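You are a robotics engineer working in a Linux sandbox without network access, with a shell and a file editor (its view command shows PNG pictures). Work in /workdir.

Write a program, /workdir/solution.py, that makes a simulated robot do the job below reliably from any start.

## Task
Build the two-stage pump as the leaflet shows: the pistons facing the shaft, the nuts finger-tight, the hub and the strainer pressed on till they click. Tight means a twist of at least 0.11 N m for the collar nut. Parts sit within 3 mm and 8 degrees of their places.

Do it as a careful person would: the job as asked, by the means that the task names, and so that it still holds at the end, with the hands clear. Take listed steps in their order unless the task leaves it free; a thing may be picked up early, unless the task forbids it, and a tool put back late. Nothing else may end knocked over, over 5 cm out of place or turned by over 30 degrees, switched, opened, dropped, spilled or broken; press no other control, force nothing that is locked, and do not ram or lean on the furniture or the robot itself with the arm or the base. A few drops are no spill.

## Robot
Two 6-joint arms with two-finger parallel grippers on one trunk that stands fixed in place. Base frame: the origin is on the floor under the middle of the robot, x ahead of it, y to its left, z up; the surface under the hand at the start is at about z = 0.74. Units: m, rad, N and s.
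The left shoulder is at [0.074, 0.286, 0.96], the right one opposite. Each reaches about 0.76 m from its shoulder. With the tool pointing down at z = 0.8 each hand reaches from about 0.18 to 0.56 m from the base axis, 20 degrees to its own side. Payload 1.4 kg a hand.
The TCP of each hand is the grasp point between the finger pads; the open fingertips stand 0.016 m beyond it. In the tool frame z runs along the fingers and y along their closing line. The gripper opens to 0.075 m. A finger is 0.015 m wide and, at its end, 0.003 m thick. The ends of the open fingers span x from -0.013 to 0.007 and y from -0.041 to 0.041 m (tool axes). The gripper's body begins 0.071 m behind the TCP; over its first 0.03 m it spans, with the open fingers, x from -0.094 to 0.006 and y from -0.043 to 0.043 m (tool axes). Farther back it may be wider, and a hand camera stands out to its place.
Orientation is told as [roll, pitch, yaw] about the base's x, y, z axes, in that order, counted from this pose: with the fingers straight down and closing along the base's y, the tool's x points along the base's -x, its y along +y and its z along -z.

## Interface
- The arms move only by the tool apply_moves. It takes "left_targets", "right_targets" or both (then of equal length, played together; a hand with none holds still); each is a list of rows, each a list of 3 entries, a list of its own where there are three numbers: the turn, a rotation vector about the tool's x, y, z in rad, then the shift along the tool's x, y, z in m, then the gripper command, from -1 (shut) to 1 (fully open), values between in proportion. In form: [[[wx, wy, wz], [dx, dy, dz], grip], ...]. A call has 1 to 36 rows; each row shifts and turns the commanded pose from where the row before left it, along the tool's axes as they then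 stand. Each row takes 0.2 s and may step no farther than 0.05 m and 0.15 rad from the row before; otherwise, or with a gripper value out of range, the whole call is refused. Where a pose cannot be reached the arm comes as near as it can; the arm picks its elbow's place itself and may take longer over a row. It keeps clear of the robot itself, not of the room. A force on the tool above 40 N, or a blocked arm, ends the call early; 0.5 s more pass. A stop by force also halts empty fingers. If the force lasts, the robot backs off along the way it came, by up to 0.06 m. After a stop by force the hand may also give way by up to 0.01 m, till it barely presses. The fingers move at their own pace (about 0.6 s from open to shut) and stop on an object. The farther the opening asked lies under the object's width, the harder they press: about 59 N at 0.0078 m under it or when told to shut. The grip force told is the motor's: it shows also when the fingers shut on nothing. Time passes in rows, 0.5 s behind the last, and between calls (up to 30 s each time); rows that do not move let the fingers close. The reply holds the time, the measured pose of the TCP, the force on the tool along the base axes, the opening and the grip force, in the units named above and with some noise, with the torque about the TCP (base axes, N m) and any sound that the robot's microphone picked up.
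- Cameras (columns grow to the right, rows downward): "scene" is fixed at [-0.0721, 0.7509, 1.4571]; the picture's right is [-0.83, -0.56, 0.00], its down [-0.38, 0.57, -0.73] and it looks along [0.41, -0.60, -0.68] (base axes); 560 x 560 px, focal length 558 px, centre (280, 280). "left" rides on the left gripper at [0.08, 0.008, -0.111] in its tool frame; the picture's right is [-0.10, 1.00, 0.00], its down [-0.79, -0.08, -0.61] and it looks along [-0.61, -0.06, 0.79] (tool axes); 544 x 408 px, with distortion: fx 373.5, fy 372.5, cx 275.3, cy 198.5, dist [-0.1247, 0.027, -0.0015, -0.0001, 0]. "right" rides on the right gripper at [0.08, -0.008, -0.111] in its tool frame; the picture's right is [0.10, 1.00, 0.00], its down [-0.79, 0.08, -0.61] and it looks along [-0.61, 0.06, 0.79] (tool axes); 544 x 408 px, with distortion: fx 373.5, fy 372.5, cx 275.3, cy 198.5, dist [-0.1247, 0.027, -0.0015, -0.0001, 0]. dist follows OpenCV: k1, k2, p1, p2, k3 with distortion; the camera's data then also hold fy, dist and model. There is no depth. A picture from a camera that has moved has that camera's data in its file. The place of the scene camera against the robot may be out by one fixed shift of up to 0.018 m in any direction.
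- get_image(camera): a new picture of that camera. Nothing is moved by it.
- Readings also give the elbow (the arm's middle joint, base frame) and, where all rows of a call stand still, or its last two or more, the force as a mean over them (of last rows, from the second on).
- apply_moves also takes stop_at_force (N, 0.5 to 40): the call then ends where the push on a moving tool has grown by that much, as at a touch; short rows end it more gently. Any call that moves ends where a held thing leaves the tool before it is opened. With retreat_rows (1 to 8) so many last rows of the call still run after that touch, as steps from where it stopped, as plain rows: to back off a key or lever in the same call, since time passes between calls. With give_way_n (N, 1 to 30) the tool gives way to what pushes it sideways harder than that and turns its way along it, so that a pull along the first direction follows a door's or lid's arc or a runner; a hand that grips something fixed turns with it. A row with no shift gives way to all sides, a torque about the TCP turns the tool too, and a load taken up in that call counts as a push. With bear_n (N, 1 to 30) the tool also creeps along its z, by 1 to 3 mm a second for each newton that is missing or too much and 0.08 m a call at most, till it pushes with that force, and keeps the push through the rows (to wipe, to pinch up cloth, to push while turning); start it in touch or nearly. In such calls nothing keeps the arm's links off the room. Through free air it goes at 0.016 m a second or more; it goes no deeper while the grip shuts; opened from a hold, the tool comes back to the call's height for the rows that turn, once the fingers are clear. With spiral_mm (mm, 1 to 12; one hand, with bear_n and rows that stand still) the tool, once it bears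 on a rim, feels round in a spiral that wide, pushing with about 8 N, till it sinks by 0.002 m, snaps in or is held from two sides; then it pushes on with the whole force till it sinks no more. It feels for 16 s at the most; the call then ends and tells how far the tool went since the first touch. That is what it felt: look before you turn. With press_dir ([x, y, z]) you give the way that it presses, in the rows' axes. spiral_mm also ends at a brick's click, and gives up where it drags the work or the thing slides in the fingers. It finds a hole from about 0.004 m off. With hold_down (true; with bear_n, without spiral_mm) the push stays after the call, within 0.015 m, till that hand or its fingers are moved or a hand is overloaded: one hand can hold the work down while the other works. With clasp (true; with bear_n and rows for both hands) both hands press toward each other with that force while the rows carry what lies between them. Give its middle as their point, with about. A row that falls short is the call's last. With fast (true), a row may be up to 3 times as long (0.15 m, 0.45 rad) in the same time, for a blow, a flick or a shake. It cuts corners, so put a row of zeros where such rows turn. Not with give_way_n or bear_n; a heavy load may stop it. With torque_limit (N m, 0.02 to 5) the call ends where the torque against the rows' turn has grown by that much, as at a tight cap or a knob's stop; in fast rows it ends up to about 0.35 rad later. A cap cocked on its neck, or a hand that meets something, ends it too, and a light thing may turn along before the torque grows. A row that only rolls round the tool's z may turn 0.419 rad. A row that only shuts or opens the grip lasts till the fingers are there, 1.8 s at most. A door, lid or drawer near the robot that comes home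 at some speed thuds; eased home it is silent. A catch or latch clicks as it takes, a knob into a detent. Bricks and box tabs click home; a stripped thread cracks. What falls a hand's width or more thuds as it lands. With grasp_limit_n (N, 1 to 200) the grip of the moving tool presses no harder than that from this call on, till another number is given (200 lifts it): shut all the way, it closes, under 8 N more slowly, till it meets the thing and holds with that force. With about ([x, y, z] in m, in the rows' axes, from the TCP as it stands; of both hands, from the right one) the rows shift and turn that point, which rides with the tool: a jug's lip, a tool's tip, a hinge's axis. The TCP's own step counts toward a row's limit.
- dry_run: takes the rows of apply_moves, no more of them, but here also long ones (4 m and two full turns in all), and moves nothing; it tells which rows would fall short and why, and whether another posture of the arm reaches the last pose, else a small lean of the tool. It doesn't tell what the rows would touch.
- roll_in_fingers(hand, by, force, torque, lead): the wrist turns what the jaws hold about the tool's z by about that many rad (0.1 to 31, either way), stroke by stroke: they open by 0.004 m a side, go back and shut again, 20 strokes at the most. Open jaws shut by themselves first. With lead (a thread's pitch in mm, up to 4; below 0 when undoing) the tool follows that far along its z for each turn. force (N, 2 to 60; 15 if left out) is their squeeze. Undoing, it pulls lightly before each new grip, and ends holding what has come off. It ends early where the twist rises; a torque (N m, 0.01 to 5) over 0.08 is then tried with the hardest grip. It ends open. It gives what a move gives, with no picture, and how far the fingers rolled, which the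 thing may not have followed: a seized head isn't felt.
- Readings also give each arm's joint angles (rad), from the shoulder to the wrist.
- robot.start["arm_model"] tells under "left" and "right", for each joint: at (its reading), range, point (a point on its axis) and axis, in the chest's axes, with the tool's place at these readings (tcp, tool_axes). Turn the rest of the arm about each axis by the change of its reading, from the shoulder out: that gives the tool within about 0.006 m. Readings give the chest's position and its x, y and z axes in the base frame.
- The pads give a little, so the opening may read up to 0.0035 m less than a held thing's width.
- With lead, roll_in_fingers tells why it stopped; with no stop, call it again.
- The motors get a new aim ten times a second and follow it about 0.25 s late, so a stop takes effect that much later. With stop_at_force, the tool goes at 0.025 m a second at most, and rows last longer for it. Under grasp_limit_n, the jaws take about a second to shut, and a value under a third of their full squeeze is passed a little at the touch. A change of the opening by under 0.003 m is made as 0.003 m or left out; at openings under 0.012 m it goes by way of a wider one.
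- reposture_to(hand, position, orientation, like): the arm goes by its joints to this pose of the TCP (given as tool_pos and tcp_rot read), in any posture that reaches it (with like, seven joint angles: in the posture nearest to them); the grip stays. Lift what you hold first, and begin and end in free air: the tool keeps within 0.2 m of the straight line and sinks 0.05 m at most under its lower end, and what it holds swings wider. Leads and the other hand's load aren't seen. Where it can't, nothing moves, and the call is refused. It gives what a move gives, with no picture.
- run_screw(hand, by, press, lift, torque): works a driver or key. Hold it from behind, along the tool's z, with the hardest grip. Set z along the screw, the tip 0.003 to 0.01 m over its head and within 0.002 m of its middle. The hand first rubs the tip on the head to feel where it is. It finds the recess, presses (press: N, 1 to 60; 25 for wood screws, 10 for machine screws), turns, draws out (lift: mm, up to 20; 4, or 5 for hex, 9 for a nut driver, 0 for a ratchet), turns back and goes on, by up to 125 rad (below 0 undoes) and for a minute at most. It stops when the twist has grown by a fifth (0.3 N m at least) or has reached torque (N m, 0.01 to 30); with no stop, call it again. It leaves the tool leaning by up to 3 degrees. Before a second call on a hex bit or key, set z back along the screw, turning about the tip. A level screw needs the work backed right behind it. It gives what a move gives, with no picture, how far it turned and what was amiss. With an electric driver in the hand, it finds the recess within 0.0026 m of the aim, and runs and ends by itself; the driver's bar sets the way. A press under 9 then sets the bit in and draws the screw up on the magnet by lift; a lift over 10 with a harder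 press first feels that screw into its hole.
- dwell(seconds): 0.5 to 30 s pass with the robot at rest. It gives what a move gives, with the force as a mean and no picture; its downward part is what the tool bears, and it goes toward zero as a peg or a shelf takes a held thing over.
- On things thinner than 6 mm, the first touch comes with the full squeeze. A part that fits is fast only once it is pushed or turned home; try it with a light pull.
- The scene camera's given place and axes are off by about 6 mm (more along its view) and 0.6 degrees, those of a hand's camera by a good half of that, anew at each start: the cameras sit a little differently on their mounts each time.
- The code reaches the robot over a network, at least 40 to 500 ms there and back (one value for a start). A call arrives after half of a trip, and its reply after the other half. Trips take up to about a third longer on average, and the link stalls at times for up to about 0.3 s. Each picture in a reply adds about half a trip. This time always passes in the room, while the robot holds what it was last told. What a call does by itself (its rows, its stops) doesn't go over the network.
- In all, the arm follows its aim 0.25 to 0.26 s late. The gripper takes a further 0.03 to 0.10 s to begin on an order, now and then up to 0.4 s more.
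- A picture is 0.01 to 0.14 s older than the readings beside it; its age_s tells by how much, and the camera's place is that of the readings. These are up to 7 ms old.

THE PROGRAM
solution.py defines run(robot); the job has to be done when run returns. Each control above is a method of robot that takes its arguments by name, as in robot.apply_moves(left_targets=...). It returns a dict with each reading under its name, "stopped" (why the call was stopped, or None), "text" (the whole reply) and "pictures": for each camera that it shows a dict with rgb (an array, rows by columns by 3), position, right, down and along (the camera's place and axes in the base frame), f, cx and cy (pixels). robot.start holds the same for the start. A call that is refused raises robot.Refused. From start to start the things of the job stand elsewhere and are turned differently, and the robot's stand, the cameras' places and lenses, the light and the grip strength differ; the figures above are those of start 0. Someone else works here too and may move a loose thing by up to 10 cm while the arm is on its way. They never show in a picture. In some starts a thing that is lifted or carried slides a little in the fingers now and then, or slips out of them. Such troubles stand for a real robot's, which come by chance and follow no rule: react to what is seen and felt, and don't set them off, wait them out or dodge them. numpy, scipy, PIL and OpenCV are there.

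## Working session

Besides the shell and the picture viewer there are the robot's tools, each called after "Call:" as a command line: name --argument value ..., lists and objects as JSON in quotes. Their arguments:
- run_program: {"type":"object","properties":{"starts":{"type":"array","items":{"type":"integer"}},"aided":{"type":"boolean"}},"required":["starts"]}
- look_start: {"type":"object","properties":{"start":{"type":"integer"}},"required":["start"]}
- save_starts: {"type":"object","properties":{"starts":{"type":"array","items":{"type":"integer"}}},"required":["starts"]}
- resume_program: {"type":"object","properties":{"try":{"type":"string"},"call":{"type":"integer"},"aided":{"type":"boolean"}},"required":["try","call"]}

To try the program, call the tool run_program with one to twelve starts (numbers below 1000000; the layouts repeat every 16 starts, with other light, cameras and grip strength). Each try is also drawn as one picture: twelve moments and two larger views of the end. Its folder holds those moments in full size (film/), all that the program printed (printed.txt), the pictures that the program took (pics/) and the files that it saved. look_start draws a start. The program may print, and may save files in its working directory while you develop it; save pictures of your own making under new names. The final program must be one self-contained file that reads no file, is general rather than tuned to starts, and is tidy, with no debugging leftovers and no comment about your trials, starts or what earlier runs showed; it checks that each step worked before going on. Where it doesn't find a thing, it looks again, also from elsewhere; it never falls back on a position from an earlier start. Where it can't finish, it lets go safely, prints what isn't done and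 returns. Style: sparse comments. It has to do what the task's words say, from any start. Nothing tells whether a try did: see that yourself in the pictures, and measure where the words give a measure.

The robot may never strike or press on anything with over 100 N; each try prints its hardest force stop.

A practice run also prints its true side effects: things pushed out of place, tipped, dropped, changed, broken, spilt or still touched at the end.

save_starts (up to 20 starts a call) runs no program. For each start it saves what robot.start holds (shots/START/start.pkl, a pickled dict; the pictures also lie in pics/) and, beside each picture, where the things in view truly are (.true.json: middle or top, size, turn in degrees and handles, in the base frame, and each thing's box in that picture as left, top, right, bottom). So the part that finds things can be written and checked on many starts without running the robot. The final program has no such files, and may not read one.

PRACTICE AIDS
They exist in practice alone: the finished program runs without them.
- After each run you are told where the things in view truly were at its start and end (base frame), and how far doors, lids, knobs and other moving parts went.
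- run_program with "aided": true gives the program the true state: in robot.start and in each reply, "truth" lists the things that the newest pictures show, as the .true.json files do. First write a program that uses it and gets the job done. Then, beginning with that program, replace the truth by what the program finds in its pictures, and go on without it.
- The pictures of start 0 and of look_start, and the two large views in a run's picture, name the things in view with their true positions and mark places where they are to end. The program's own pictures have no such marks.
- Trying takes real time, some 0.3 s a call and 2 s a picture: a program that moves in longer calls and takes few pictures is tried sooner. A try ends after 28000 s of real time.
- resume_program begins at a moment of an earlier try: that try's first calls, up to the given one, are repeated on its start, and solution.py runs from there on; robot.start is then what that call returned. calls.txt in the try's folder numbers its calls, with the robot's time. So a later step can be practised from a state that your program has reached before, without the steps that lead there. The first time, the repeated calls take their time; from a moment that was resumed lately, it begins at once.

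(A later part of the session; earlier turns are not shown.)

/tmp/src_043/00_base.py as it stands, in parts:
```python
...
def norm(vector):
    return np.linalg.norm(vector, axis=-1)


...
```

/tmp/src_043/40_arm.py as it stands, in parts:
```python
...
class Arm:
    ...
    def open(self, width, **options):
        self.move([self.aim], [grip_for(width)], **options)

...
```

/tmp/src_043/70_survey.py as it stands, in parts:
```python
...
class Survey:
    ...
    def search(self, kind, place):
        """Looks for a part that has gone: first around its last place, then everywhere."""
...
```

```bash
cd /workdir && cat src/70_survey.py
```

```text
# ---------------------------------------------------------------- looking around

def heading_of(arm, point):
    away = np.asarray(point)[:2] - arm.chain.shoulder[:2]
    return math.atan2(away[1], away[0])


def gaze(arm, point, height, rotation):
    """The tool pose at that height from which the camera sees the point beside the fingertips."""
    ray, eye = rotation @ [-0.42, 0, 0.91], rotation @ arm.mount[:3, 3]
    return frame(point - ray * (point[2] - height - eye[2]) / ray[2] - eye, rotation)


def leaning(heading, yaw, outward, sideways=0.0):
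    return rot(Z * heading) @ rot([sideways, -outward, 0]) @ rot(Z * yaw) @ DOWN


def scan_for_pump(view):
    """Likely poses of the pump housing, the best first."""
    offsets = np.mgrid[-0.16:0.16:0.004, -0.2:0.2:0.004].reshape(2, -1).T
    found, layers = [], view.layers()
    for yaw in np.arange(-20, 21, 5) * DEG:
        pose = flat(0.45, 0.04, TABLE, yaw)
        _, points, _, normals, _ = (column[::4] for column in view.edges(HOUSING, pose))
        pixels = view.pixels(points + np.pad(offsets, ((0, 0), (0, 1)))[:, None])
        cell = np.clip(np.round(pixels), 0, np.array(view.rgb.shape[1::-1]) - 1).astype(int)
        score = (layers[layer_of(normals), cell[..., 1], cell[..., 0]] * view.shows(pixels)).mean(1)
        for _ in range(3):
            k = score.argmax()
            found.append((score[k], shifted(pose, np.r_[offsets[k], 0])))
            score[norm(offsets - offsets[k]) < 0.015] = -1
    return [pose for _, pose in sorted(found, key=lambda pair: -pair[0])[:10]]


class Survey:
    """Finds the pump, measures both arms against it, and finds the parts."""

    def __init__(self, arms, scene):
        self.arms, self.scene, self.views, self.round = arms, scene, [], 0
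        self.blanket = Relief([slab(0.1, 0.7, -0.7, 0.7, 0.86), slab(0.66, 0.9, -0.7, 0.7, 0.95),
                               slab(0.71, 0.9, -0.7, 0.7, 1.05)], scene.ground)

    def cover(self):
        """Heights that also clear the parts whose places aren't known."""
        return self.blanket if self.scene.pump is None else Relief(self.scene.skins(()), self.blanket)

    def park(self, arm, relief):
        heading = math.copysign(55 * DEG, arm.chain.shoulder[1])
        pose = frame(np.r_[arm.chain.shoulder[:2] + polar(0.27, heading), 0.96], leaning(heading, 0, 0.1))
        if norm(arm.pose[:3, 3] - pose[:3, 3]) > 0.03:
            arm.travel(pose, relief)

    def make_way(self, arm, relief):
        for other in self.arms:
            if other is not arm:
                self.park(other, relief)

    def visit(self, arm, pose):
        """The view from a tool pose, or None if the arm can't get there."""
        for known in (False, True)[:1 + bool(self.scene.parts)]:
            with contextlib.suppress(Trouble):
                relief = self.scene.relief() if known else self.cover()
                self.make_way(arm, relief)
                arm.travel(pose, relief)
                return arm.look()
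        return None

    def peek(self, arm, point, yaw, height, outward=0.0, sideways=0.0):
        poses = np.array([gaze(arm, point, height, leaning(heading_of(arm, point), yaw * DEG, outward + more, sideways))
                          for more in np.arange(0, 0.5, 0.05)])
        able = np.flatnonzero(arm.chain.solve(poses)[1] > 0.05)
        return self.visit(arm, poses[able[0]]) if len(able) else None

    def measure_camera(self, arm):
        views = [arm.look()]
        for width in (0.04, 0.015):
            arm.open(width)
            views.append(arm.look())
        quality = arm.find_mount(views)
        note("mount", arm.side, quality, untwist(inv(arm.told_mount) @ arm.mount) * 1e3)  #dbg
        arm.open(0)
        arm.sight = arm.look()

    def first_sight(self, arm, view):
        """Fits the pump while the arm's errors are still unknown."""
        fits = []
        for pose in scan_for_pump(view):
            about = pose @ frame(Z * 0.03)
            fit = best_fit([(view, HOUSING, pose, ())], about, sizes(20, 4), (12, 8, 5, 3, 2), scatter(sizes(4, 3), 4), 0.55)
            fits.append((fit.quality, fit.move @ pose))
            if fit.quality > 0.55:
                break
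        quality, pose = max(fits, key=lambda pair: pair[0])
        note("first sight", arm.side, quality, untwist(pose))  #dbg
        if quality < 0.47:
            return False
        if self.scene.pump is None:
            self.scene.pump = flat(*pose[:2, 3], TABLE, yaw_of(pose))
        fit = Fit([(view, HOUSING, pose, ())], frame(view.tool[:3, 3]), sizes(10, 3), (3, 2))
        arm.chain.learn(view.joints, view.reading, self.scene.pump @ inv(fit.move @ pose) @ view.tool, fit.info)
        return True

    def measure_arm(self, arm):
        rounds = [(0, 0.96, 0.15, 0), (-45, 0.89, 0.45, 0.1), (-90, 0.95, 0.1, -0.12), (-50, 0.9, -0.1, 0.12),
                  (-5, 0.89, 0.4, -0.12), (40, 0.97, 0.35, 0.15), (90, 0.9, 0.2, -0.05), (35, 0.9, 0.0, -0.12)]
        for stance in rounds:
            view = self.peek(arm, np.r_[(0.45, 0.04) if self.scene.pump is None else self.scene.pump[:2, 3], 0.78], *stance)
            if not view:
                continue
            self.views.append(view)
            if not arm.chain.sightings:
                self.first_sight(arm, view)
                continue
            fit = best_fit([(view, HOUSING, self.scene.pump, ())], frame(view.tool[:3, 3]), sizes(10, 2),
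                           (12, 8, 5, 3, 2), scatter(sizes(3, 1), 8), 0.55)
            note("pump", arm.side, fit.quality, fit.state * 1e3)  #dbg
            if fit.quality > 0.45:
                arm.adjust(view, fit)
        if len(arm.chain.sightings) < 4:
            raise Failure("the pump housing can't be found")

    def centre_on_robot(self):
        """Moves the pump in the model to where it leaves the shoulders at their given places."""
        given = np.array([arm.chain.shoulder for arm in self.arms])
        found = np.array([carry(arm.chain.base, arm.chain.shoulder) for arm in self.arms])
        turn = wrap(math.atan2(*np.diff(given, axis=0)[0, 1::-1]) - math.atan2(*np.diff(found, axis=0)[0, 1::-1]))
        move = flat(*given.mean(0)[:2], 0, turn) @ flat(*-found.mean(0)[:2])
        self.scene.pump = move @ self.scene.pump
        for arm in self.arms:
            arm.chain.rebase(move)
            arm.offset = np.eye(4)

    def worth(self, view, spots):
        """How well a view shows each of the spots."""
        rays = view.pose[:3, 3] - spots
        seen = view.shows(view.pixels(spots + 0.02 * np.array([X, Y, -X, -Y, 2 * Z])[:, None])).all(0)
        seen &= view.clear(spots, [(HOUSING, self.scene.pump)])
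        return seen * np.minimum(1, (0.31 / norm(rays)) ** 2 * unit(rays)[:, 2] / 0.8) * (norm(rays) < 0.4)

    def viewpoints(self, spots, need):
        """Arms and tool poses that show each of the spots as well as it needs."""
        options, worth = [], []
        for arm in self.arms:
            poses = np.array([frame(np.r_[arm.chain.shoulder[:2] + polar(radius, heading), 0.91],
                                    leaning(heading, yaw * DEG, outward))
                              for heading in (np.arange(-90, 91, 15) + 6 * self.round % 15) * DEG
                              for radius in (0.2, 0.27, 0.34, 0.41, 0.48)
                              for yaw in np.arange(-80, 81, 40) + 17 * self.round % 40 - 17 for outward in (-0.25, 0, 0.25)])
            view = copy.copy(arm.sight)
            for pose in poses[(self.blanket.rise(poses, hand_cloud(0), MARGIN) < -0.01) & (strain(arm, poses) < 0.9)]:
                view.pose = pose @ arm.mount
                options.append((arm, pose))
                worth.append(self.worth(view, spots))
        worth, chosen = np.array(worth), []
        while (gain := np.minimum(worth, need).sum(1)).max() > 0.012 * len(spots):
            chosen.append(options[gain.argmax()])
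            need = np.maximum(need - worth[gain.argmax()], 0)
            worth[gain.argmax()] = 0
        note("views", len(chosen), need.mean(), (need > 0.3).mean())  #dbg
        return sorted(chosen, key=lambda option: -heading_of(option[0], option[1][:, 3]) * option[0].chain.shoulder[1])

    def locate(self, arm, view, shift=3, turn=1):
        """Corrects the tool's pose by the pump, if the view shows enough of it."""
        scene = self.scene
        marks = [(HOUSING, scene.pump)] + [part.solid for kind in (PLATE, CARRIER) for part in scene.fitted(kind)]
        if not view.shows(view.pixels(carry(scene.pump, HOUSING.points[::20]))).mean() > 0.15:
            return False
        others = self.nearby(arm, view)
        sights = [(view, shape, pose, [other for other in others if other[1] is not pose]) for shape, pose in marks]
        sigma = sizes(shift, turn)
        fit = best_fit(sights, frame(view.tool[:3, 3]), sigma, (9, 4, 2), scatter(sigma * 0.6, 4), 0.5)
        note("  pump", fit.quality, fit.count, fit.state * 1e3, fit.spread * 1e3)  #dbg
        found = fit.quality > 0.42 and fit.weakest > 0.25 and fit.count > 60
        if found:
            arm.adjust(view, fit)
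        show(view, "pump", sights)  #dbg
        return found

    def nearby(self, arm, view, without=()):
        """The solids that may hide something in this arm's view."""
        held = [(arm.load.kind.shape, view.tool @ arm.hold)] if arm.load and arm.load not in without else []
        return held + [solid for solid in self.scene.solids([arm.load, *without])
                       if norm(solid[1][:2, 3] - view.tool[:2, 3]) < 0.16 + solid[0].radius]

    def tour(self, spots, need, done):
        """Looks over the spots till `done()` says that it is enough."""
        chosen = self.viewpoints(spots, need)
        self.round += 1
        for arm in sorted(self.arms, key=lambda arm: -sum(owner is arm for owner, _ in chosen)):
            for pose in (pose for owner, pose in chosen if owner is arm and not done()):
                if view := self.visit(arm, pose):
                    self.locate(arm, view)
                    take_stock(view, self.scene)
                    show(view, "stock", [(view, *part.solid, ()) for part in self.scene.loose()])  #dbg
        return done()

    def spots(self, centre=(0.44, 0.03), span=(0.24, 0.53)):
        grid = np.mgrid[-span[0]:span[0]:0.025, -span[1]:span[1]:0.025].reshape(2, -1).T + centre
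        grid = grid[np.array([self.scene.in_reach(spot) for spot in grid])]
        return np.c_[grid, self.scene.floor.heights[self.scene.floor.cells(grid)] + 0.012]

    def find_parts(self):
        scene, spots = self.scene, self.spots()
        need = np.full(len(spots), 0.75)
        while self.views:
            view = self.views.pop()
            view.arm.place(view)
            if len(self.views) % 2 and self.locate(view.arm, view):
                take_stock(view, scene)
                need = np.maximum(need - self.worth(view, spots) * 0.7, 0)
        for attempt in range(3):
            scene.astray = set(scene.missing() if attempt > 1 else ())
            if self.tour(spots, need, lambda: not scene.missing()):
                break
            note("missing", [kind.name for kind in scene.missing()])  #dbg
            need = np.full(len(spots), 0.9)
        scene.patch = ConvexHull(np.vstack([carry(pose, shape.hull)[:, :2] for shape, pose in scene.solids()])).equations

    def review(self, part):
        """Looks afresh at a part and what is around it."""
        spots = self.spots(part.middle[:2], (0.05, 0.05))
        for other in self.scene.loose():
            other.range = np.inf
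        if len(spots):
            self.tour(spots, np.full(len(spots), 1.0), lambda: False)

    def search(self, kind, place):
        """Looks for a part that has gone: first around its last place, then everywhere."""
        def done():
            return kind not in self.scene.missing()

        self.scene.astray.add(kind)
        note("SEARCH", kind.name, place)  #dbg
        for spots in (self.spots(place[:2], (0.08, 0.08)), self.spots(place[:2], (0.15, 0.15)), self.spots(), self.spots()):
            if done() or len(spots) and self.tour(spots, np.full(len(spots), 1.3), done):
                return
        if not self.scene.loose(kind):
            raise Failure(f"no {kind.name} can be found")

    def calibrate(self):
        for arm in self.arms:
            self.park(arm, self.blanket)
            self.measure_camera(arm)
        for arm in self.arms:
            self.measure_arm(arm)
        for _ in range(3):
            self.centre_on_robot()
        self.scene.sort_out()
        note("pump at", untwist(self.scene.pump), [arm.chain.errors * 1e3 for arm in self.arms])  #dbg
```

```bash
cd /workdir/runs && L(){ awk -v a=$2 -v b=$3 '$1+0>=a && $1+0<=b' $1/log.txt | grep -v "  pump" | cut -c1-${4:-170}; }; L 043_start66 520 600; echo; L 043_start66 800 826; grep -E "^81[0-3] " -A1 043_start66/mycalls.txt | cut -c1-330
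```

```text
 520   held 0.571 67.6 [-0.2 -0.0 0.1 -0.1 1.7 -1.1] slid 0.572 wide 0.564 [0.0 -0.0 0.3 -0.4 -83.0 -4.2]
 520   align [-1.0 -0.5 2.8 0.2 1.8 -4.4]
 525   held 0.553 76.5 [-0.0 0.0 0.1 -0.1 -0.7 1.6] slid 0.555 wide 0.548 [-0.1 -0.1 0.8 -0.6 -6.2 3.2]
 525   align [-0.103 1.221 -0.811 0.246 -0.455 0.838]
 529   held 0.548 76.5 [-0.029 0.007 0.141 0.025 -0.317 0.985] slid 0.551 wide 0.558 [0.4 0.1 -1.2 -0.3 -74.9 0.1]
 529   align [-0.6 0.5 -0.5 -1.9 -0.5 -0.1]
 534   press 8.15 [-1.7 3.5 -7.7 9.9 20.0 2.8] [-1.2 -2.0 4.1] 
 535   press 8.35 [-2.3 3.8 -7.7 10.5 26.9 4.9] [-0.7 1.0 6.5] 
 536   spiral 6.93 [-5.9 3.3 11.1] the right tool went since the first touch: [0.0001, 0.0001, -0.0006]
 538   slid 6.81 [-3.1 1.2 -6.2 8.4 25.2 3.9] [-3.1 -0.6 5.9]
 540   tug 0.918 [-0.5 3.1 1.2] 12
 541   tug 1.01 [-1.3 -0.4 -1.6] 12
 542   tug 2.57 [0.300 0.600 -1.400] 12
 543   tug 6.64 [-2.1 -3.6 0.2] 12
 545   held 0.524 78.3 [-0.2 -0.0 0.0 0.2 -4.4 0.0] slid 0.526 wide 0.549 [-0.4 -0.1 0.9 16.2 -21.0 -3.2]
 547   held 0.521 79.9 [-0.1 0.0 0.2 0.3 -3.9 -1.7] slid 0.528 wide 0.547 [-0.4 -0.1 2.1 0.5 -24.4 -9.4]
 547   align [0.1 1.1 4.1 6.6 2.7 3.4]
 549   held 0.554 79.5 [0.0 -0.0 0.1 0.2 -3.3 -0.5] slid 0.555 wide 0.562 [-0.1 -0.1 0.6 0.8 -12.2 -1.8]
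 549   align [0.6 -0.4 0.7 -0.6 -9.1 1.9]
 554   press 8.57 [-1.4 3.4 -8.1 10.4 25.6 8.2] [-0.3 0.5 4.3] 
 555   press 8.71 [-2.0 3.5 -8.2 11.1 32.6 8.3] [-2.0 -0.3 4.9] 
 556   spiral 7.56 [-1.5 -3.4 8.0] the right tool went since the first touch: [0.0, 0.0002, 0.0]
 557   press 8.03 [-2.3 3.5 -7.4 4.8 85.2 27.7] [-1.0 0.2 6.5] 
 560   held 0.604 77 [-0.3 -0.0 0.1 -0.0 2.0 -0.2] slid 0.608 wide 0.612 [-0.4 -0.0 0.6 -0.0 3.6 0.8]
 560   align [-1.8 3.5 1.1 5.4 137.2 35.2]
 565   held 0.505 79.5 [0.022 -0.011 -0.031 0.014 0.585 0.191] slid 0.505 wide 0.54 [0.5 0.1 -1.3 0.4 -68.4 -1.6]
 565   align [4.3 -1.2 2.3 -0.4 -17.6 -4.1]
 570   held 0.576 79.7 [-0.018 -0.031 0.101 -0.030 -0.007 -0.083] slid 0.58 wide 0.582 [-0.073 -0.054 0.477 -0.113 -1.005 0.776]
 570   align [1.5 -0.1 0.3 -3.4 -6.0 -0.6]
 575   press 7.81 [-1.7 -0.1 -7.2 0.6 24.1 -7.0] [0.2 3.3 6.2] 
 576   press 7.64 [-1.8 0.0 -6.9 1.2 27.0 -6.8] [-1.0 3.3 7.3] 
 577   spiral 6.12 [-4.3 0.4 6.6] the right tool went since the first touch: [0.0, -0.0001, -0.0008]
 579   slid 5.99 [-2.0 0.4 -5.5 -5.2 44.9 -12.6] [-1.3 0.7 4.5]
 581   tug 0.831 [1.7 3.2 0.0] 12.2
 582   tug 1.94 [0.700 1.000 -1.500] 12.2
 583   tug 4.7 [-2.2 -2.5 -0.2] 12.2
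 585   held 0.465 80.9 [0.3 -0.1 -0.3 0.0 -10.4 1.3] slid 0.472 wide 0.553 [0.0 -0.1 0.7 41.8 -51.3 6.5]
 585 TROUBLE the nut doesn't take the thread 
 587   held 0.537 85.2 [0.1 0.0 0.1 -0.3 -6.6 1.2] slid 0.54 wide 0.553 [0.0 -0.0 0.9 -0.9 -21.2 0.7]
 593   down 7.3
 596 collar nut left 1.24 True tool [19.6 -0.0] [0.385 -0.136 0.748] 13
 599   seen coupling hub shaft bearing drive spider collar nut bronze spacer [1.9 -0.5 0.0 -0.0 -0.0 -183.4]

 804   squash 0.285 0.422 0.476
 804   held 0.476 284 [0.348 0.014 -0.175 0.325 0.486 -0.351] slid 0.477 wide 0.477 [0.722 0.046 -0.393 0.891 -0.582 0.077]
 804   fitted coupling hub 0.49 189 [0.0 -0.0 0.1 -2.6 -2.5 5.1] [0.4 0.2 108.4 1.9 -12.6 2318.2]
 804   align [-0.3 -0.3 1.2 -0.3 -2.1 3.0]
 805   press 8.72 [-0.3 -0.2 -8.1 -9.1 3.6 3.8] [2.6 1.8 5.9] 
 806   press 8.19 [-0.5 -0.8 -7.5 -10.9 4.1 3.7] [0.4 0.6 6.4] 
 807   spiral 2.72 [0.0 -1.5 4.4] the right tool went since the first touch: [0.0008, 0.0025, -0.0061]
 808   home 2.17 [0.8 0.2 9.8] 
 813 TROUBLE the right arm didn't arrive 
 815   fitted drive spider 0 0 [0.000 0.000 0.000 0.000 0.000 0.000] [0.3 0.1 121.4 9.4 -3.7 223.8]
 817   fitted drive spider 0.562 295 [0.1 0.5 0.4 -4.0 -2.7 -15.1] [0.3 0.6 121.8 5.8 -6.8 208.7]
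 821   pushed -1.03 [-0.3 -0.6 15.8] 
 825   fitted drive spider 0.558 296 [-0.2 -0.2 0.1 -3.2 -0.9 3.7] [0.2 0.3 121.9 2.7 -8.0 212.3]
 825 STATE 16 real 2357 s sim 1.69e+03
810 apply_moves right rows 1 {} cpu 0.00 wall 2.28 sim 1.5 | [0.4549, 0.035, 0.8778] [-0.5, -0.4, 0.6] [0.01, 0.02, -0.04] op 0.0435 |  
      lead [-0.3 1.4 1.9 -28.0 17.3 -5.0]
811 apply_moves right rows 1 {} cpu 0.01 wall 0.55 sim 1.0 | [0.455, 0.0346, 0.8909] [0.3, 0.4, -0.9] [0.04, 0.01, -0.02] op 0.0435 |  
      lead [-0.2 1.6 5.4 -24.6 12.4 -5.1]
812 apply_moves right rows 24 {} cpu 0.13 wall 2.19 sim 5.7 | [0.1958, -0.5155, 0.934] [1.5, -1.1, -0.7] [-0.01, -0.04, 0.0] op 0.0435 |  
      lead [-3.9 6.6 23.8 -27.1 25.6 -8.8]
813 apply_moves right rows 3 {} cpu 0.01 wall 0.73 sim 1.4 | [0.194, -0.5134, 0.9337] [0.1, -0.1, -0.6] [0.01, 0.0, 0.04] op 0.0435 |  
      lead [-3.5 5.5 23.0 -29.8 24.5 -8.8]
```

```bash
cd /workdir/runs && L(){ awk -v a=$2 -v b=$3 '$1+0>=a && $1+0<=b' $1/log.txt | grep -v "  pump" | cut -c1-${4:-170}; }; L 043_start70 719 832 | grep -vE "  part|hidden|  views"; echo;  grep -E "^(89[7-9]|900) " -A1 043_start70/mycalls.txt | cut -c1-330
```

```text
 719   fitted coupling hub 0.559 315 [0.4 -0.3 0.6 0.4 0.6 -7.6] [-0.3 -0.1 108.3 -4.1 -7.5 -215.7]
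 719 STATE 14 real 2072 s sim 1.51e+03
 719 suction strainer left 19.9 False tool [9.9 -0.4] [0.455 0.179 0.759] 35
 721   seen gear board [-4.7 0.8 0.0 0.0 0.0 0.0]
 731   closed 34.2 35 0 [0.9 1.1 1.5 -16.9 -0.0 -22.2] [-9.6 4.2 16.9]
 733   held 0.459 195 [1.9 -0.2 -0.9 -1.2 2.9 -0.0] slid 0.459 wide 0.416 [1.5 -0.0 -1.3 -13.8 88.9 -18.4]
 735   held 0.382 195 [0.1 -0.0 0.0 -1.5 2.7 -0.0] slid 0.383 wide 0.388 [0.2 -0.0 0.0 -3.3 3.8 0.0]
 737   down 1.74
 740 suction strainer right 8.39 False tool [32.0 0.4] [0.319 -0.040 0.759] 35
 743   seen suction strainer [0.2 -2.5 0.4 -21.0 -13.2 2.7]
 751   closed 34.2 35 0 [-0.1 0.0 0.1 0.3 -1.4 2.5] [1.000 0.600 1.500]
 753   held 0.491 173 [-0.5 0.0 1.8 -1.0 2.4 0.0] slid 0.509 wide 0.518 [-0.2 -0.0 2.6 -7.8 1.8 2.0]
 755   held 0.635 173 [0.3 -0.0 0.1 -0.9 10.6 0.0] slid 0.641 wide 0.633 [0.4 -0.0 0.2 -1.7 16.0 0.0]
 757   down 4.27
 760 suction strainer left 0.0832 True tool [7.0 -0.0] [0.324 -0.040 0.766] 35
 763   seen suction strainer [0.000 0.000 0.000 0.000 0.000 0.000]
 763 SEARCH suction strainer [0.324 -0.040 0.766]
 763 views 3 0 0
 766 suction strainer right 11.7 False tool [-35.3 0.2] [0.323 -0.034 0.768] 35
 768   seen suction strainer suction strainer [-1.4 2.4 1.8 -32.6 46.2 2866.9]
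 768 suction strainer left 11.5 False tool [-19.6 0.5] [0.324 -0.036 0.770] 35
 771   seen suction strainer [-0.2 1.3 -2.3 -0.1 -47.6 -17.3]
 779   closed 34.6 35 0 [0.4 -0.7 -0.3 -0.9 -1.7 2.7] [0.400 0.500 0.400]
 781   held 0.447 142 [-0.2 -0.0 -1.3 -1.7 -6.7 -0.0] slid 0.505 wide 0.539 [0.8 0.2 -3.7 -10.8 13.7 -3.1]
 783   held 0.523 146 [0.4 0.2 -0.5 -1.7 10.2 -0.0] slid 0.566 wide 0.572 [-0.2 0.2 1.6 -6.8 38.8 0.0]
 785   down -1.73
 788 suction strainer right 12.1 False tool [45.1 -0.2] [0.363 -0.106 0.766] 35
 791   seen suction strainer [0.000 0.000 0.000 0.000 0.000 0.000]
 791 SEARCH suction strainer [0.363 -0.106 0.766]
 791 views 4 0 0
 795 suction strainer right 8.45 False tool [32.0 -0.2] [0.377 -0.096 0.758] 35
 799   seen suction strainer [0.8 -2.3 0.7 8.7 4.6 -16.5]
 807   closed 34.2 35 0 [0.0 0.7 -0.3 -2.2 -3.8 -3.2] [-2.0 -0.6 -0.4]
 809   held 0.583 169 [0.0 -0.2 0.4 1.6 -10.7 -0.0] slid 0.581 wide 0.64 [-1.1 -0.2 -1.3 24.7 -45.9 7.9]
 811   held 0.481 180 [0.1 0.2 -0.0 -0.0 -2.9 -0.0] slid 0.485 wide 0.489 [0.3 0.1 0.4 -2.5 -9.5 -0.0]
 813   down 0.14
 816 suction strainer right 8.11 False tool [32.0 0.3] [0.360 -0.097 0.758] 35
 818   seen drive spider suction strainer [1.6 -0.6 0.1 -3.2 -8.1 -18.0]
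 824   closed 34.4 35 0 [0.1 -0.4 -0.8 -0.9 2.7 -1.9] [0.200 -1.400 0.100]
 826   held 0.465 176 [-0.3 0.2 0.4 3.2 4.4 0.0] slid 0.467 wide 0.532 [-0.3 0.2 0.4 24.4 10.5 -11.4]
 828   held 0.614 176 [0.3 -0.1 0.3 -1.8 5.9 -0.0] slid 0.616 wide 0.621 [0.4 -0.2 0.6 -4.4 8.8 0.0]
 830   down 4.29

897 apply_moves right rows 1 {} cpu 0.00 wall 2.81 sim 1.6 | [0.495, 0.0434, 0.8747] [0.6, 0.4, 0.8] [0.01, 0.02, 0.05] op 0.0434 |  
      lead [1.1 0.4 3.4 -52.3 64.8 -2.9]
898 apply_moves right rows 1 {} cpu 0.01 wall 0.57 sim 1.1 | [0.4927, 0.0418, 0.8918] [0.7, 0.0, -2.1] [0.02, -0.03, 0.04] op 0.0434 |  
      lead [2.9 1.7 6.2 -54.3 59.1 -5.6]
899 apply_moves right rows 24 {} cpu 0.13 wall 2.13 sim 5.7 | [0.2094, -0.5166, 0.9064] [0.1, -1.5, 0.8] [-0.01, 0.01, 0.0] op 0.0434 |  
      lead [2.9 4.2 52.0 -46.3 69.8 0.3]
900 apply_moves right rows 3 {} cpu 0.00 wall 0.64 sim 1.5 | [0.2062, -0.5135, 0.9062] [1.2, -1.3, 0.3] [0.0, 0.02, 0.0] op 0.0434 |  
      lead [3.6 2.9 51.7 -51.2 66.2 0.9]
```

```bash
cd /workdir/runs && grep -E "^(75[4-9]|76[0-1]|82[7-9]|83[0-3]) " -A1 043_start70/mycalls.txt | grep -v "^--" | cut -c1-250; cat > /tmp/sp.py <<'EOF'
import glob,re,numpy as np
rows=[];free=[]
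for f in sorted(glob.glob('/workdir/runs/04[0-3]*/mycalls.txt')):
    L=open(f).read().split('\n'); C=[]
    for i,l in enumerate(L[:-1]):
        if 'apply_moves' in l and L[i+1].strip().startswith('lead'):
            C.append((l,np.array(L[i+1].split('[')[1].rstrip(']').split(),float)))
    for i,(l,v) in enumerate(C):
        if int(re.search(r'rows (\d+)',l)[1])>=10 and '{}' in l: free.append(v)
        if 'spiral_mm' in l:
            nx=[w for m,w in C[i+1:i+12] if '{}' in m and int(re.search(r'rows (\d+)',m)[1])>=3]
            rows.append((f.split('/')[-2],l.split()[0],C[i-1][1][3:],v[3:],nx[0][3:] if nx else None,l[l.rfind('['):][:50]))
free=np.array(free); print('free rot lead pct',np.percentile(np.linalg.norm(free[:,3:],axis=1),[50,90,99,99.9]).round(1),'pos',np.percentile(np.linalg.norm(free[:,:3],axis=1),[50,90,99,99.9]).round(1))
for r in rows[-32:]: print(*r)
EOF
python /tmp/sp.py
```

```text
754 apply_moves right rows 27 {} cpu 0.59 wall 5.48 sim 7.3 | [0.3192, -0.0476, 0.7984] [-2.2, 0.1, 1.9] [-0.04, 0.04, 0.02] op 0.0342 |  
      lead [-0.7 1.2 4.6 11.5 5.1 -5.4]
755 get_image  rows 0 {'camera': 'right'} cpu 0.00 wall 1.05 sim 0.0 | None None None op None |  
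756 apply_moves right rows 1 {} cpu 0.18 wall 1.13 sim 1.6 | [0.3194, -0.0467, 0.7962] [0.4, -1.1, 0.0] [-0.05, 0.0, 0.0] op 0.0342 |  
      lead [-1.7 1.2 3.1 7.0 7.5 -10.3]
757 apply_moves right rows 8 {'bear_n': 4, 'press_dir': [-0.85156, -0.00022, 0.52426]} cpu 0.01 wall 1.98 sim 2.5 | [0.3189, -0.0464, 0.7918] [-0.1, -1.5, 3.8] [-0.4, -0.14, 0.03] op 0.0342 |  
      lead [-2.4 0.2 -0.7 -0.0 -3.7 1.1]
758 apply_moves right rows 1 {} cpu 0.00 wall 0.92 sim 1.1 | [0.3223, -0.0466, 0.792] [-1.4, -0.7, 2.7] [-0.08, 0.02, -0.05] op 0.0342 |  
      lead [-3.4 0.2 0.1 -0.7 2.6 0.2]
759 apply_moves right rows 1 {} cpu 0.00 wall 0.89 sim 1.2 | [0.3224, -0.0466, 0.7922] [0.3, 0.7, 1.9] [-0.19, -0.05, 0.1] op 0.0422 |  
      lead [-3.5 0.1 -0.4 -2.4 3.7 2.8]
760 apply_moves right rows 2 {} cpu 0.01 wall 0.67 sim 1.3 | [0.3226, -0.0466, 0.8171] [2.2, 0.6, -1.0] [-0.01, -0.02, 0.01] op 0.0422 |  
      lead [-3.6 -0.3 2.1 -1.3 2.5 2.4]
761 apply_moves right rows 20 {} cpu 1.10 wall 2.47 sim 6.1 | [0.2126, -0.5127, 0.9519] [1.0, -0.2, -0.5] [-0.03, -0.02, -0.02] op 0.0422 |  
      lead [-2.0 0.5 4.7 -4.2 2.7 4.5]
827 apply_moves right rows 24 {} cpu 0.54 wall 4.43 sim 6.7 | [0.3205, -0.0663, 0.8034] [-1.7, -0.6, 0.2] [-0.04, 0.0, 0.02] op 0.0344 |  
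      lead [-0.6 -0.8 0.3 7.2 8.2 -12.5]
828 get_image  rows 0 {'camera': 'right'} cpu 0.00 wall 1.00 sim 0.0 | None None None op None |  
829 apply_moves right rows 1 {} cpu 0.17 wall 1.00 sim 1.6 | [0.3202, -0.0665, 0.7968] [0.4, -0.3, 0.4] [-0.02, 0.01, 0.04] op 0.0344 |  
      lead [-0.7 -0.7 0.4 2.5 3.7 -8.1]
830 apply_moves right rows 8 {'bear_n': 4, 'press_dir': [-0.83235, 0.02735, 0.55357]} cpu 0.00 wall 1.83 sim 2.5 | [0.3199, -0.0659, 0.792] [-0.3, -0.3, 4.7] [-0.32, -0.36, -0.08] op 0.0344 |  
      lead [-1.0 -1.7 -1.2 -16.9 -10.5 2.8]
831 apply_moves right rows 1 {} cpu 0.00 wall 0.85 sim 1.0 | [0.3205, -0.0655, 0.7927] [-0.8, -0.8, 3.9] [-0.19, -0.14, -0.11] op 0.0344 |  
      lead [-0.6 -0.4 -0.2 -1.3 -7.0 1.0]
832 apply_moves right rows 1 {} cpu 0.00 wall 0.97 sim 1.6 | [0.3204, -0.065, 0.7933] [0.8, -2.2, 6.6] [-0.59, -0.57, -0.21] op 0.0422 |  
      lead [-0.5 -0.9 -0.9 -6.4 -10.7 4.2]
833 apply_moves right rows 2 {} cpu 0.01 wall 0.66 sim 1.2 | [0.3215, -0.0648, 0.8167] [1.2, 0.5, -0.6] [0.01, -0.03, -0.01] op 0.0424 |  
      lead [-1.5 -1.3 2.6 -8.1 0.1 1.9]
free rot lead pct [ 8.4 13.7 29.1 40.9] pos [ 2.2  4.8 12.3 24.4]
042_start50 548 [11.4 13.3 -0.6] [17.8 24.3 14.9] [ 4.6  3.5 -1. ] [0.0001, 0.0001, -0.0006]']
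042_start54 285 [1.5 0.5 1.5] [ 8.6 12.6  0.6] [ 5.8 13.  -0.1] [0.0014, -0.0021, -0.0414]', 'stopped in row 4 (le
042_start54 375 [-1.1  1.9  0.2] [ 4.8  4.9 -4.5] [-0.2  1.7 -2.4] [0.0008, -0.0017, -0.0412]', 'stopped in row 4 (le
042_start54 824 [-13.1  16.7  -4.3] [-25.5  27.2  -6.2] [-26.9  21.2  -2.9] [0.0013, 0.002, -0.0067]', 'stopped in row 4 (righ
042_start55 680 [-21.1  39.4   4.4] [-24.2  48.3   5.8] [-20.7  44.1   7. ] [0.0016, 0.0009, -0.01]', 'stopped in row 4 (right
042_start55 736 [ 7.4  7.4 -5.7] [19.8  5.6 10.4] None [0.0001, 0.0002, -0.0001]']
042_start55 806 [-4.1  1.7  1.1] [-99.   30.3 -16.9] [-83.1  26.  -15.1] [0.0013, 0.0026, -0.0049]', 'stopped in row 4 (rig
042_start56 844 [ 1.7  6.7 -4.4] [ 2.8 15.1 -3.6] [ 5.4 12.  -2.2] [0.0017, -0.0003, -0.005]', 'stopped in row 4 (lef
042_start59 792 [-4.9  4.1 -1.6] [-28.4  23.9   5. ] [-2.6  2.2 -0.8] [0.0, 0.0007, -0.0046]']
042_start60 286 [ 0.1  8.  -1.3] [-5.7 13.5 -2.6] [-1.2  5.  -3.3] [0.0016, 0.0016, -0.015]', 'stopped in row 4 (righ
042_start60 389 [4.2 2.  1.5] [-2.4  7.3  1.2] [-0.2  0.8  3.7] [0.0016, 0.0016, -0.0413]', 'stopped in row 4 (rig
042_start61 320 [-1.6 -4.3 -4.1] [ 11.5   6.1 -14.6] [  8.2   1.  -14.6] [0.0016, -0.0016, -0.0412]', 'stopped in row 4 (le
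042_start61 775 [-2.1 10.5 -0.9] [12.5 21.9 12. ] None [0.0, 0.0003, 0.0]']
043_start66 228 [ 1.8  6.3 -2. ] [15.6 20.1 10.2] None [0.0002, 0.0, -0.0001]']
043_start66 536 [14.5 25.6  0.5] [11.3 15.2  1.2] [7.  5.3 2.7] [0.0001, 0.0001, -0.0006]']
043_start66 556 [11.4 23.4 -1.6] [14.  76.9 20.5] None [0.0, 0.0002, 0.0]']
043_start66 577 [ 4.3 21.3 -8.9] [  4.   33.9 -14.8] [ 5.5 -1.4 -4.7] [0.0, -0.0001, -0.0008]']
043_start66 749 [-3.5  2.9  3.5] [-24.1  19.3 -12.2] [-17.7  15.3 -10.2] [0.0002, 0.0021, -0.012]', 'stopped in row 4 (righ
043_start66 807 [-14.3   9.6  -6.6] [-36.   17.2  -7.5] [-27.1  25.6  -8.8] [0.0008, 0.0025, -0.0061]', 'stopped in row 4 (rig
043_start67 659 [ 0.6 -6.  -3.9] [53.3 36.8  8.8] None [0.0002, 0.0003, -0.0004]']
043_start67 679 [-4.2 -6.9 -8.8] [44.8 25.  -5.9] None [0.0006, 0.0001, -0.0003]']
043_start67 694 [-0.  -2.5 -1.7] [45.7 22.6  4. ] None [0.0002, 0.0, -0.0003]']
043_start67 752 [-2.5 -1.4 -2.9] [-69.2  42.7 -23.5] [-4.8  3.2 -5.3] [0.001, 0.0012, -0.005]']
043_start68 706 [-10.3   1.6  -1.2] [-30.2   8.6  -2.3] [-26.5  10.7  -5.5] [0.0011, 0.0027, -0.0052]', 'stopped in row 4 (rig
043_start69 344 [-1.7  5.8  4.4] [-19.   -0.7   6.4] None [0.0001, -0.0001, -0.0001]']
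043_start69 541 [ 14.1   8.3 -14.1] [23.2 15.4  1.8] [ 5.1  6.2 -7.9] [0.0001, 0.0001, -0.0006]']
043_start70 319 [1.4 1.7 0.5] [ 15.9   9.9 -12.2] [13.1 11.7 -8.1] [0.0015, -0.0023, -0.0407]', 'stopped in row 4 (le
043_start70 894 [-1.4  3.4 -0.7] [-58.7  73.1  -1. ] [-46.3  69.8   0.3] [0.0034, 0.0021, -0.0069]', 'stopped in row 4 (rig
043_start71 302 [3.1 1.4 1.7] [ 0.7  3.2 18.6] [-0.  -0.5 17.6] [0.0015, 0.0013, -0.0412]', 'stopped in row 4 (rig
```

```bash
cd /workdir/runs && grep -h "spiral_mm" 043_*/mycalls.txt | sed 's/.*op [0-9.]* | //' | sed 's/\[[-0-9., ]*\]//g' | cut -c1-230 | sort | uniq -c; cat > /tmp/sp.py <<'EOF'
import glob,re,numpy as np,collections
R=collections.defaultdict(list)
for f in sorted(glob.glob('/workdir/runs/04[0-3]*/mycalls.txt')):
    L=open(f).read().split('\n'); C=[]
    for i,l in enumerate(L[:-1]):
        if 'apply_moves' in l and L[i+1].strip().startswith('lead'):
            C.append((l,np.array(L[i+1].split('[')[1].rstrip(']').split(),float)))
    for i,(l,v) in enumerate(C):
        opt=[k for k in ('spiral_mm','torque_limit','stop_at_force','bear_n') if k in l.split('cpu')[0]]
        if not opt: continue
        side=l.split()[2]
        for m,w in C[i+1:i+8]:
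            if m.split()[2]!=side: continue
            if '{}' not in m: break
            if int(re.search(r'rows (\d+)',m)[1])>=2:
                R[opt[0],'stopped in' in l].append(np.r_[v,w]); break
for k,v in sorted(R.items()):
    v=np.array(v); a,b=v[:,3:6].ravel(),v[:,9:].ravel()
    print(k,len(v),'rot rms at call %.1f next %.1f slope %.2f'%(a.std(),b.std(),a@b/(a@a)),'pos rms %.1f next %.1f'%(v[:,:2].std(),v[:,6:8].std()))
EOF
python /tmp/sp.py
```

```text
      5  ['the left tool went since the first touch: ']
      5  ['the right tool went since the first touch: ']
      1 stopped in row 4 (left hand): it sank and bears again, or is held from two sides; the commanded pose is now the measured one ['the left tool went since the first touch: ', 'stopped in row 4 (left hand): it sank and bears again, or
      5 stopped in row 4 (right hand): it sank and bears again, or is held from two sides; the commanded pose is now the measured one ['the right tool went since the first touch: ', 'stopped in row 4 (right hand): it sank and bears again,
('bear_n', False) 436 rot rms at call 11.7 next 5.8 slope 0.26 pos rms 2.2 next 1.6
('spiral_mm', False) 1 rot rms at call 8.8 next 6.4 slope 0.26 pos rms 0.1 next 0.4
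('stop_at_force', False) 425 rot rms at call 4.8 next 6.4 slope 0.44 pos rms 1.3 next 1.4
('stop_at_force', True) 2 rot rms at call 4.0 next 2.6 slope -0.35 pos rms 1.0 next 0.4
('torque_limit', False) 39 rot rms at call 9.6 next 4.9 slope 0.02 pos rms 1.7 next 1.6
('torque_limit', True) 70 rot rms at call 5.4 next 12.1 slope 0.47 pos rms 1.7 next 4.7
```

```bash
cd /workdir/runs && cat 04[0-3]*/mycalls.txt | grep "stopped in" | sed "s/.*op [0-9.]* | //; s/ \['.*//; s/row [0-9]*//; s/left\|right/S/g; s/[0-9][0-9.]*/N/g" | cut -c1-260 | sort | uniq -c; cat 04[0-3]*/mycalls.txt | grep -v "stopped in" | grep apply_moves | sed "s/.*op [0-9.]* | //; s/left\|right/S/g; s/-\?[0-9][0-9.]*/N/g" | cut -c1-200 | sort | uniq -c | sort -rn | head -20
```

```text
     15 stopped in  (S hand): it sank and bears again, or is held from two sides; the commanded pose is now the measured one
     14 stopped in  (S hand): the force on the tool changed by as much as was asked; the commanded pose now lies on the row's line, as far along as the tool got ["stopped in row N (S hand): the force on the tool changed by as much as was asked; the commanded pose now 
     13 stopped in  (S hand): the held thing S the tool; the commanded pose is now the measured one
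    138 stopped in  (S hand): the torque grew by the amount asked; the commanded pose is now the measured one
  14352  
     46  ['heard: snap']
     21  ['the S forearm leant on something, up to N N']
     14  ['the S tool went since the first touch: [N, N, N]']
      5  ["S hand out of reach, approached as far as the arm can: row N (row N: the arm would meet the robot's body; short by N m and N rad)"]
      1  ['heard: pop']
```

```bash
cd /workdir/runs && grep -H "leant on" */mycalls.txt | cut -d/ -f1 | uniq -c; grep -H "leant on" 04*/mycalls.txt | sed 's/mycalls.txt//; s/apply_moves//; s/cpu.*sim [0-9.]*//; s/.press_dir.: \[[^]]*\]//' | cut -c1-220; grep -H "heard: pop" */mycalls.txt | cut -c1-260; grep -H "out of reach" 04*/mycalls.txt | sed 's/mycalls.txt//; s/apply_moves//; s/cpu.*sim [0-9.]*//' | cut -c1-290
```

```text
      1 027_start15
      2 039_start34
      4 042_start50
      7 042_start61
     10 043_start66
042_start50/:582  right rows 8 {'bear_n': 4, }  | [0.3713, -0.1527, 0.767] [-1.2, -0.2, 5.1] [0.02, 0.02, 0.0] op 0.012 |  ['the right forearm leant on something, up to 7 N']
042_start50/:583  right rows 1 {}  | [0.3717, -0.1526, 0.7672] [-1.5, -1.6, 3.6] [0.04, -0.02, 0.0] op 0.012 |  ['the right forearm leant on something, up to 7 N']
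042_start50/:584  right rows 1 {}  | [0.3731, -0.1509, 0.7657] [-1.1, 0.3, 1.6] [-0.02, 0.0, 0.03] op 0.0199 |  ['the right forearm leant on something, up to 6 N']
042_start50/:585  right rows 2 {}  | [0.3715, -0.1534, 0.7837] [0.2, 0.1, -0.5] [0.03, -0.04, -0.01] op 0.0199 |  ['the right forearm leant on something, up to 4 N']
042_start61/:162  right rows 2 {}  | [0.2828, 0.029, 0.8252] [-1.5, 0.4, -0.2] [0.0, -0.08, 0.03] op 0.0142 |  ['the right forearm leant on something, up to 4 N']
042_start61/:163  right rows 1 {}  | [0.283, 0.0294, 0.8247] [1.1, 1.0, -0.5] [-0.02, -0.11, -0.01] op 0.0142 |  ['the right forearm leant on something, up to 9 N']
042_start61/:164  right rows 1 {}  | [0.2851, 0.0284, 0.8241] [-1.1, 0.1, 1.0] [0.09, -0.18, 0.01] op 0.0142 |  ['the right forearm leant on something, up to 12 N']
042_start61/:165  right rows 1 {}  | [0.2838, 0.0286, 0.8239] [1.4, 0.3, 0.4] [0.06, -0.2, 0.04] op 0.0142 |  ['the right forearm leant on something, up to 15 N']
042_start61/:166  right rows 1 {}  | [0.2833, 0.0283, 0.8236] [-1.1, 1.6, 2.7] [0.1, -0.22, -0.03] op 0.0142 |  ['the right forearm leant on something, up to 16 N']
042_start61/:167  right rows 8 {'bear_n': 4, }  | [0.2838, 0.029, 0.8215] [0.1, 0.5, 2.4] [0.08, -0.25, -0.02] op 0.0142 |  ['the right forearm leant on something, up to 17 N']
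042_start61/:168  right rows 1 {}  | [0.2862, 0.0302, 0.821] [1.1, -1.0, 0.4] [-0.04, -0.07, 0.02] op 0.0142 |  ['the right forearm leant on something, up to 16 N']
043_start66/:586  right rows 21 {}  | [0.3652, -0.1607, 0.7778] [-1.7, -1.0, 2.7] [-0.03, 0.0, 0.01] op 0.012 |  ['the right forearm leant on something, up to 8 N']
043_start66/:588  right rows 1 {}  | [0.3722, -0.1546, 0.7735] [-2.0, -0.5, 1.7] [0.01, 0.0, -0.01] op 0.012 |  ['the right forearm leant on something, up to 15 N']
043_start66/:589  right rows 1 {}  | [0.3732, -0.1528, 0.7725] [-0.2, 0.3, 1.7] [0.04, -0.05, 0.02] op 0.012 |  ['the right forearm leant on something, up to 8 N']
043_start66/:590  right rows 1 {}  | [0.3728, -0.1527, 0.7722] [-0.5, -0.6, 2.4] [0.03, -0.06, 0.0] op 0.012 |  ['the right forearm leant on something, up to 9 N']
043_start66/:591  right rows 1 {}  | [0.3732, -0.1524, 0.7717] [1.5, 0.2, 1.6] [0.05, -0.1, -0.04] op 0.012 |  ['the right forearm leant on something, up to 11 N']
043_start66/:592  right rows 1 {}  | [0.3732, -0.1523, 0.7711] [1.9, 0.3, 2.3] [0.11, -0.13, -0.03] op 0.012 |  ['the right forearm leant on something, up to 11 N']
043_start66/:593  right rows 8 {'bear_n': 4, }  | [0.3726, -0.153, 0.7721] [-0.2, -2.2, 3.6] [0.09, -0.1, -0.04] op 0.012 |  ['the right forearm leant on something, up to 15 N']
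043_start66/:594  right rows 1 {}  | [0.3745, -0.1521, 0.7696] [-0.2, 1.3, 2.5] [0.12, -0.07, -0.04] op 0.012 |  ['the right forearm leant on something, up to 15 N']
043_start66/:595  right rows 1 {}  | [0.3747, -0.152, 0.7694] [2.2, 0.9, 1.6] [0.08, -0.04, -0.01] op 0.0199 |  ['the right forearm leant on something, up to 5 N']
043_start66/:596  right rows 2 {}  | [0.3703, -0.1562, 0.7894] [0.7, 1.2, -0.7] [0.01, 0.01, 0.0] op 0.0199 |  ['the right forearm leant on something, up to 5 N']
035_start42/mycalls.txt:936 apply_moves left rows 1 {} cpu 0.00 wall 1.92 sim 0.8 | [0.4121, 0.0494, 0.818] [-1.3, -1.6, 11.7] [0.09, -0.01, -0.04] op 0.0344 |  ['heard: pop']
043_start67/mycalls.txt:715 apply_moves left rows 1 {} cpu 0.00 wall 1.17 sim 1.4 | [0.3122, 0.0041, 0.822] [4.0, -3.4, -3.3] [-0.09, -0.13, 0.02] op 0.0348 |  ['heard: pop']
042_start53/:146  left rows 6 {'stop_at_force': 7}  | [0.2043, -0.0834, 0.8351] [-0.5, -0.2, 1.1] [0.01, -0.02, 0.02] op 0.024 |  ["left hand out of reach, approached as far as the arm can: row 6 (row 6: the arm would meet the robot's body; short by 0.006 m and 0.0 rad)"]
042_start53/:158  right rows 6 {'stop_at_force': 7}  | [0.2053, -0.0472, 0.8338] [0.7, 1.0, 0.6] [0.0, 0.0, 0.04] op 0.0243 |  ["right hand out of reach, approached as far as the arm can: row 6 (row 6: the arm would meet the robot's body; short by 0.007 m and 0.0 rad)"]
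043_start69/:103  left rows 6 {'stop_at_force': 7}  | [0.2033, -0.0849, 0.836] [0.3, -0.7, 0.2] [0.0, -0.02, -0.02] op 0.0241 |  ["left hand out of reach, approached as far as the arm can: row 6 (row 6: the arm would meet the robot's body; short by 0.007 m and 0.0 rad)"]
043_start69/:113  right rows 6 {'stop_at_force': 7}  | [0.2083, -0.0485, 0.8311] [0.2, -1.0, 1.5] [-0.02, 0.0, -0.03] op 0.0244 |  ["right hand out of reach, approached as far as the arm can: row 6 (row 6: the arm would meet the robot's body; short by 0.006 m and 0.0 rad)"]
043_start69/:249  right rows 5 {}  | [0.2216, 0.012, 0.7969] [0.1, 0.0, 0.7] [-0.01, -0.03, 0.02] op 0.033 |  ["right hand out of reach, approached as far as the arm can: row 5 (row 5: the arm would meet the robot's body; short by 0.004 m and 0.0 rad)"]
```

```bash
cd /workdir && cat dev/dl.py | head -40; ls runs/043_start66/v | awk -F_ '$1>=585 && $1<=588'; ls runs/042_start61/v | awk -F_ '$1>=158 && $1<=168'; ls runs/042_start50/v | awk -F_ '$1>=576 && $1<=586'; L(){ awk -v a=$2 -v b=$3 '$1+0>=a && $1+0<=b' runs/$1/log.txt | grep -v "  pump" | cut -c1-${4:-170}; }; L 042_start61 135 175;  grep -E "^(15[6-9]|16[0-2]) " runs/042_start61/mycalls.txt | cut -c1-200; grep -H "leant on" runs/027*/mycalls.txt runs/039*/mycalls.txt | cut -c1-260
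```

```text
import pickle, glob, numpy as np, cv2
from PIL import Image
np.set_printoptions(precision=4,suppress=True,linewidth=200)
def load(n,s=None):
    d=glob.glob(f'/workdir/runs/{n:03d}_start'+('*' if s is None else str(s)))[0]
    L=pickle.load(open(d+'/log.pkl','rb')); P=[]; last=None
    for name,kw,r in L:
        if 'left_tool_pos' in r: last=r
        if name=='get_image':
            c=kw['camera']; p=dict(r['pictures'][c]); p.update(cam=c,tag=r.get('tag'),truth=r.get('truth'),read=last); P.append(p)
    return L,P
def mont(ims,n,f,scale=1):
    ims=list(ims)
    H=max(i.shape[0] for i in ims);W=max(i.shape[1] for i in ims)
    ims=[np.pad(i if i.ndim==3 else np.dstack([i]*3),((0,H-i.shape[0]),(0,W-i.shape[1]),(0,0))) for i in ims]
    while len(ims)%n: ims.append(np.zeros_like(ims[0]))
    a=np.vstack([np.hstack(ims[i:i+n]) for i in range(0,len(ims),n)])
    if scale!=1: a=cv2.resize(a,None,fx=scale,fy=scale,interpolation=cv2.INTER_CUBIC if scale>1 else cv2.INTER_AREA)
    Image.fromarray(a.astype(np.uint8)).save(f)
def proj(p,X):
    X=np.atleast_2d(X)-p['position']
    x=X@p['right']/(X@p['along']); y=X@p['down']/(X@p['along'])
    if 'dist' in p:
        k1,k2,p1,p2,k3=p['dist']; r2=x*x+y*y; f=1+k1*r2+k2*r2*r2
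        x,y=x*f+2*p1*x*y+p2*(r2+2*x*x), y*f+p1*(r2+2*y*y)+2*p2*x*y
    return np.c_[x*p['f']+p['cx'],y*p.get('fy',p['f'])+p['cy']]
def crop(im,c,r,s):
    M=np.array([[-s,0,s*(c[0]+r)],[0,-s,s*(c[1]+r)]],float)
    return cv2.warpAffine(im,M,(int(2*r*s),int(2*r*s)),flags=cv2.INTER_CUBIC)
0585_0189_held.pkl
0587_0190_held.pkl
0159_0047_held.pkl
0161_0048_held.pkl
0578_0189_held.pkl
0580_0190_held.pkl
 136   down 2.92
 139 drive shaft right 8.88 False tool [31.9 5.6] [0.280 0.020 0.759] 15
 142   seen bearing carrier drive shaft [0.000 0.000 0.000 0.000 0.000 0.000]
 142 SEARCH drive shaft [0.280 0.020 0.759]
 142 views 3 0.00612 0.0204
 145 drive shaft right 10.3 False tool [36.6 -6.5] [0.247 0.026 0.753] 15
 148   seen drive shaft [2.5 -5.6 -0.4 -59.2 236.1 42.9]
 148 drive shaft right 10.1 False tool [32.0 -0.5] [0.247 0.020 0.753] 15
 150   seen drive shaft [-0.3 -0.9 0.2 -0.1 4.9 3.0]
 152   part 0.337 0.244 265 [0.5 -0.7 0.7 4.3 -49.5 -17.8]
 157   closed 14.2 15 0 [-0.6 0.5 0.0 -6.0 -0.4 0.8] [-0.4 -1.2 4.5]
 159   held 0.24 128 [-0.1 -0.1 0.1 -1.8 -5.4 -16.0] slid 0.242 wide 0.307 [1.2 -1.4 -0.4 23.0 -67.6 -74.0]
 161   held 0.179 132 [-0.1 -0.2 -0.0 -0.4 -1.5 -10.4] slid 0.228 wide 0.446 [-2.3 1.3 10.9 -12.5 -28.9 -22.2]
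 167   down 6.87
 170 drive shaft left 0.407 True tool [13.9 -0.0] [0.290 0.024 0.790] 15
 173   seen piston element piston element collar nut shaft bearing drive shaft collar nut [4.4 1.6 0.0 0.0 0.0 2.3]
 175   part 0.41 0.373 358 [0.4 0.2 4.4 0.0 0.0 1.9]
156 apply_moves right rows 1 {'stop_at_force': 7} cpu 0.00 wall 0.36 sim 0.8 | [0.248, 0.0101, 0.7668] [-1.1, -0.5, 0.4] [0.02, 0.01, -0.01] op 0.0244 |  
157 apply_moves right rows 1 {} cpu 0.00 wall 0.51 sim 1.0 | [0.2485, 0.0102, 0.7666] [-0.4, -1.2, 4.5] [-0.06, 0.01, 0.02] op 0.0142 |  
158 apply_moves right rows 1 {} cpu 0.00 wall 0.49 sim 0.8 | [0.2462, 0.0062, 0.7748] [0.4, 1.0, -3.6] [-0.08, -0.05, -0.02] op 0.0142 |  
159 get_image  rows 0 {'camera': 'right'} cpu 0.00 wall 0.77 sim 0.0 | None None None op None |  
160 apply_moves right rows 31 {} cpu 0.96 wall 4.38 sim 7.8 | [0.2794, 0.0285, 0.8351] [-2.0, -1.2, -0.9] [-0.02, -0.02, -0.01] op 0.0142 |  
161 get_image  rows 0 {'camera': 'right'} cpu 0.00 wall 0.76 sim 0.0 | None None None op None |  
162 apply_moves right rows 2 {} cpu 0.84 wall 1.37 sim 1.9 | [0.2828, 0.029, 0.8252] [-1.5, 0.4, -0.2] [0.0, -0.08, 0.03] op 0.0142 |  ['the right forearm leant on something, up to 4 N']
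runs/027_start15/mycalls.txt:118 apply_moves right rows 1 {} cpu 0.14 wall 1.27 sim 1.2 | [0.3321, -0.2351, 0.808] [-0.5, -0.7, -0.6] [0.22, 0.07, -0.03] op 0.018 |  ['the right forearm leant on something, up to 6 N']
runs/039_start34/mycalls.txt:636 apply_moves right rows 1 {} cpu 0.00 wall 3.82 sim 1.1 | [0.3679, -0.1545, 0.7676] [0.5, -1.1, 1.6] [0.01, -0.03, 0.02] op 0.02 |  ['the right forearm leant on something, up to 5 N']
runs/039_start34/mycalls.txt:637 apply_moves right rows 2 {} cpu 0.01 wall 3.03 sim 1.2 | [0.3654, -0.1553, 0.7853] [1.0, 0.6, -1.4] [-0.01, -0.01, -0.01] op 0.02 |  ['the right forearm leant on something, up to 5 N']
```

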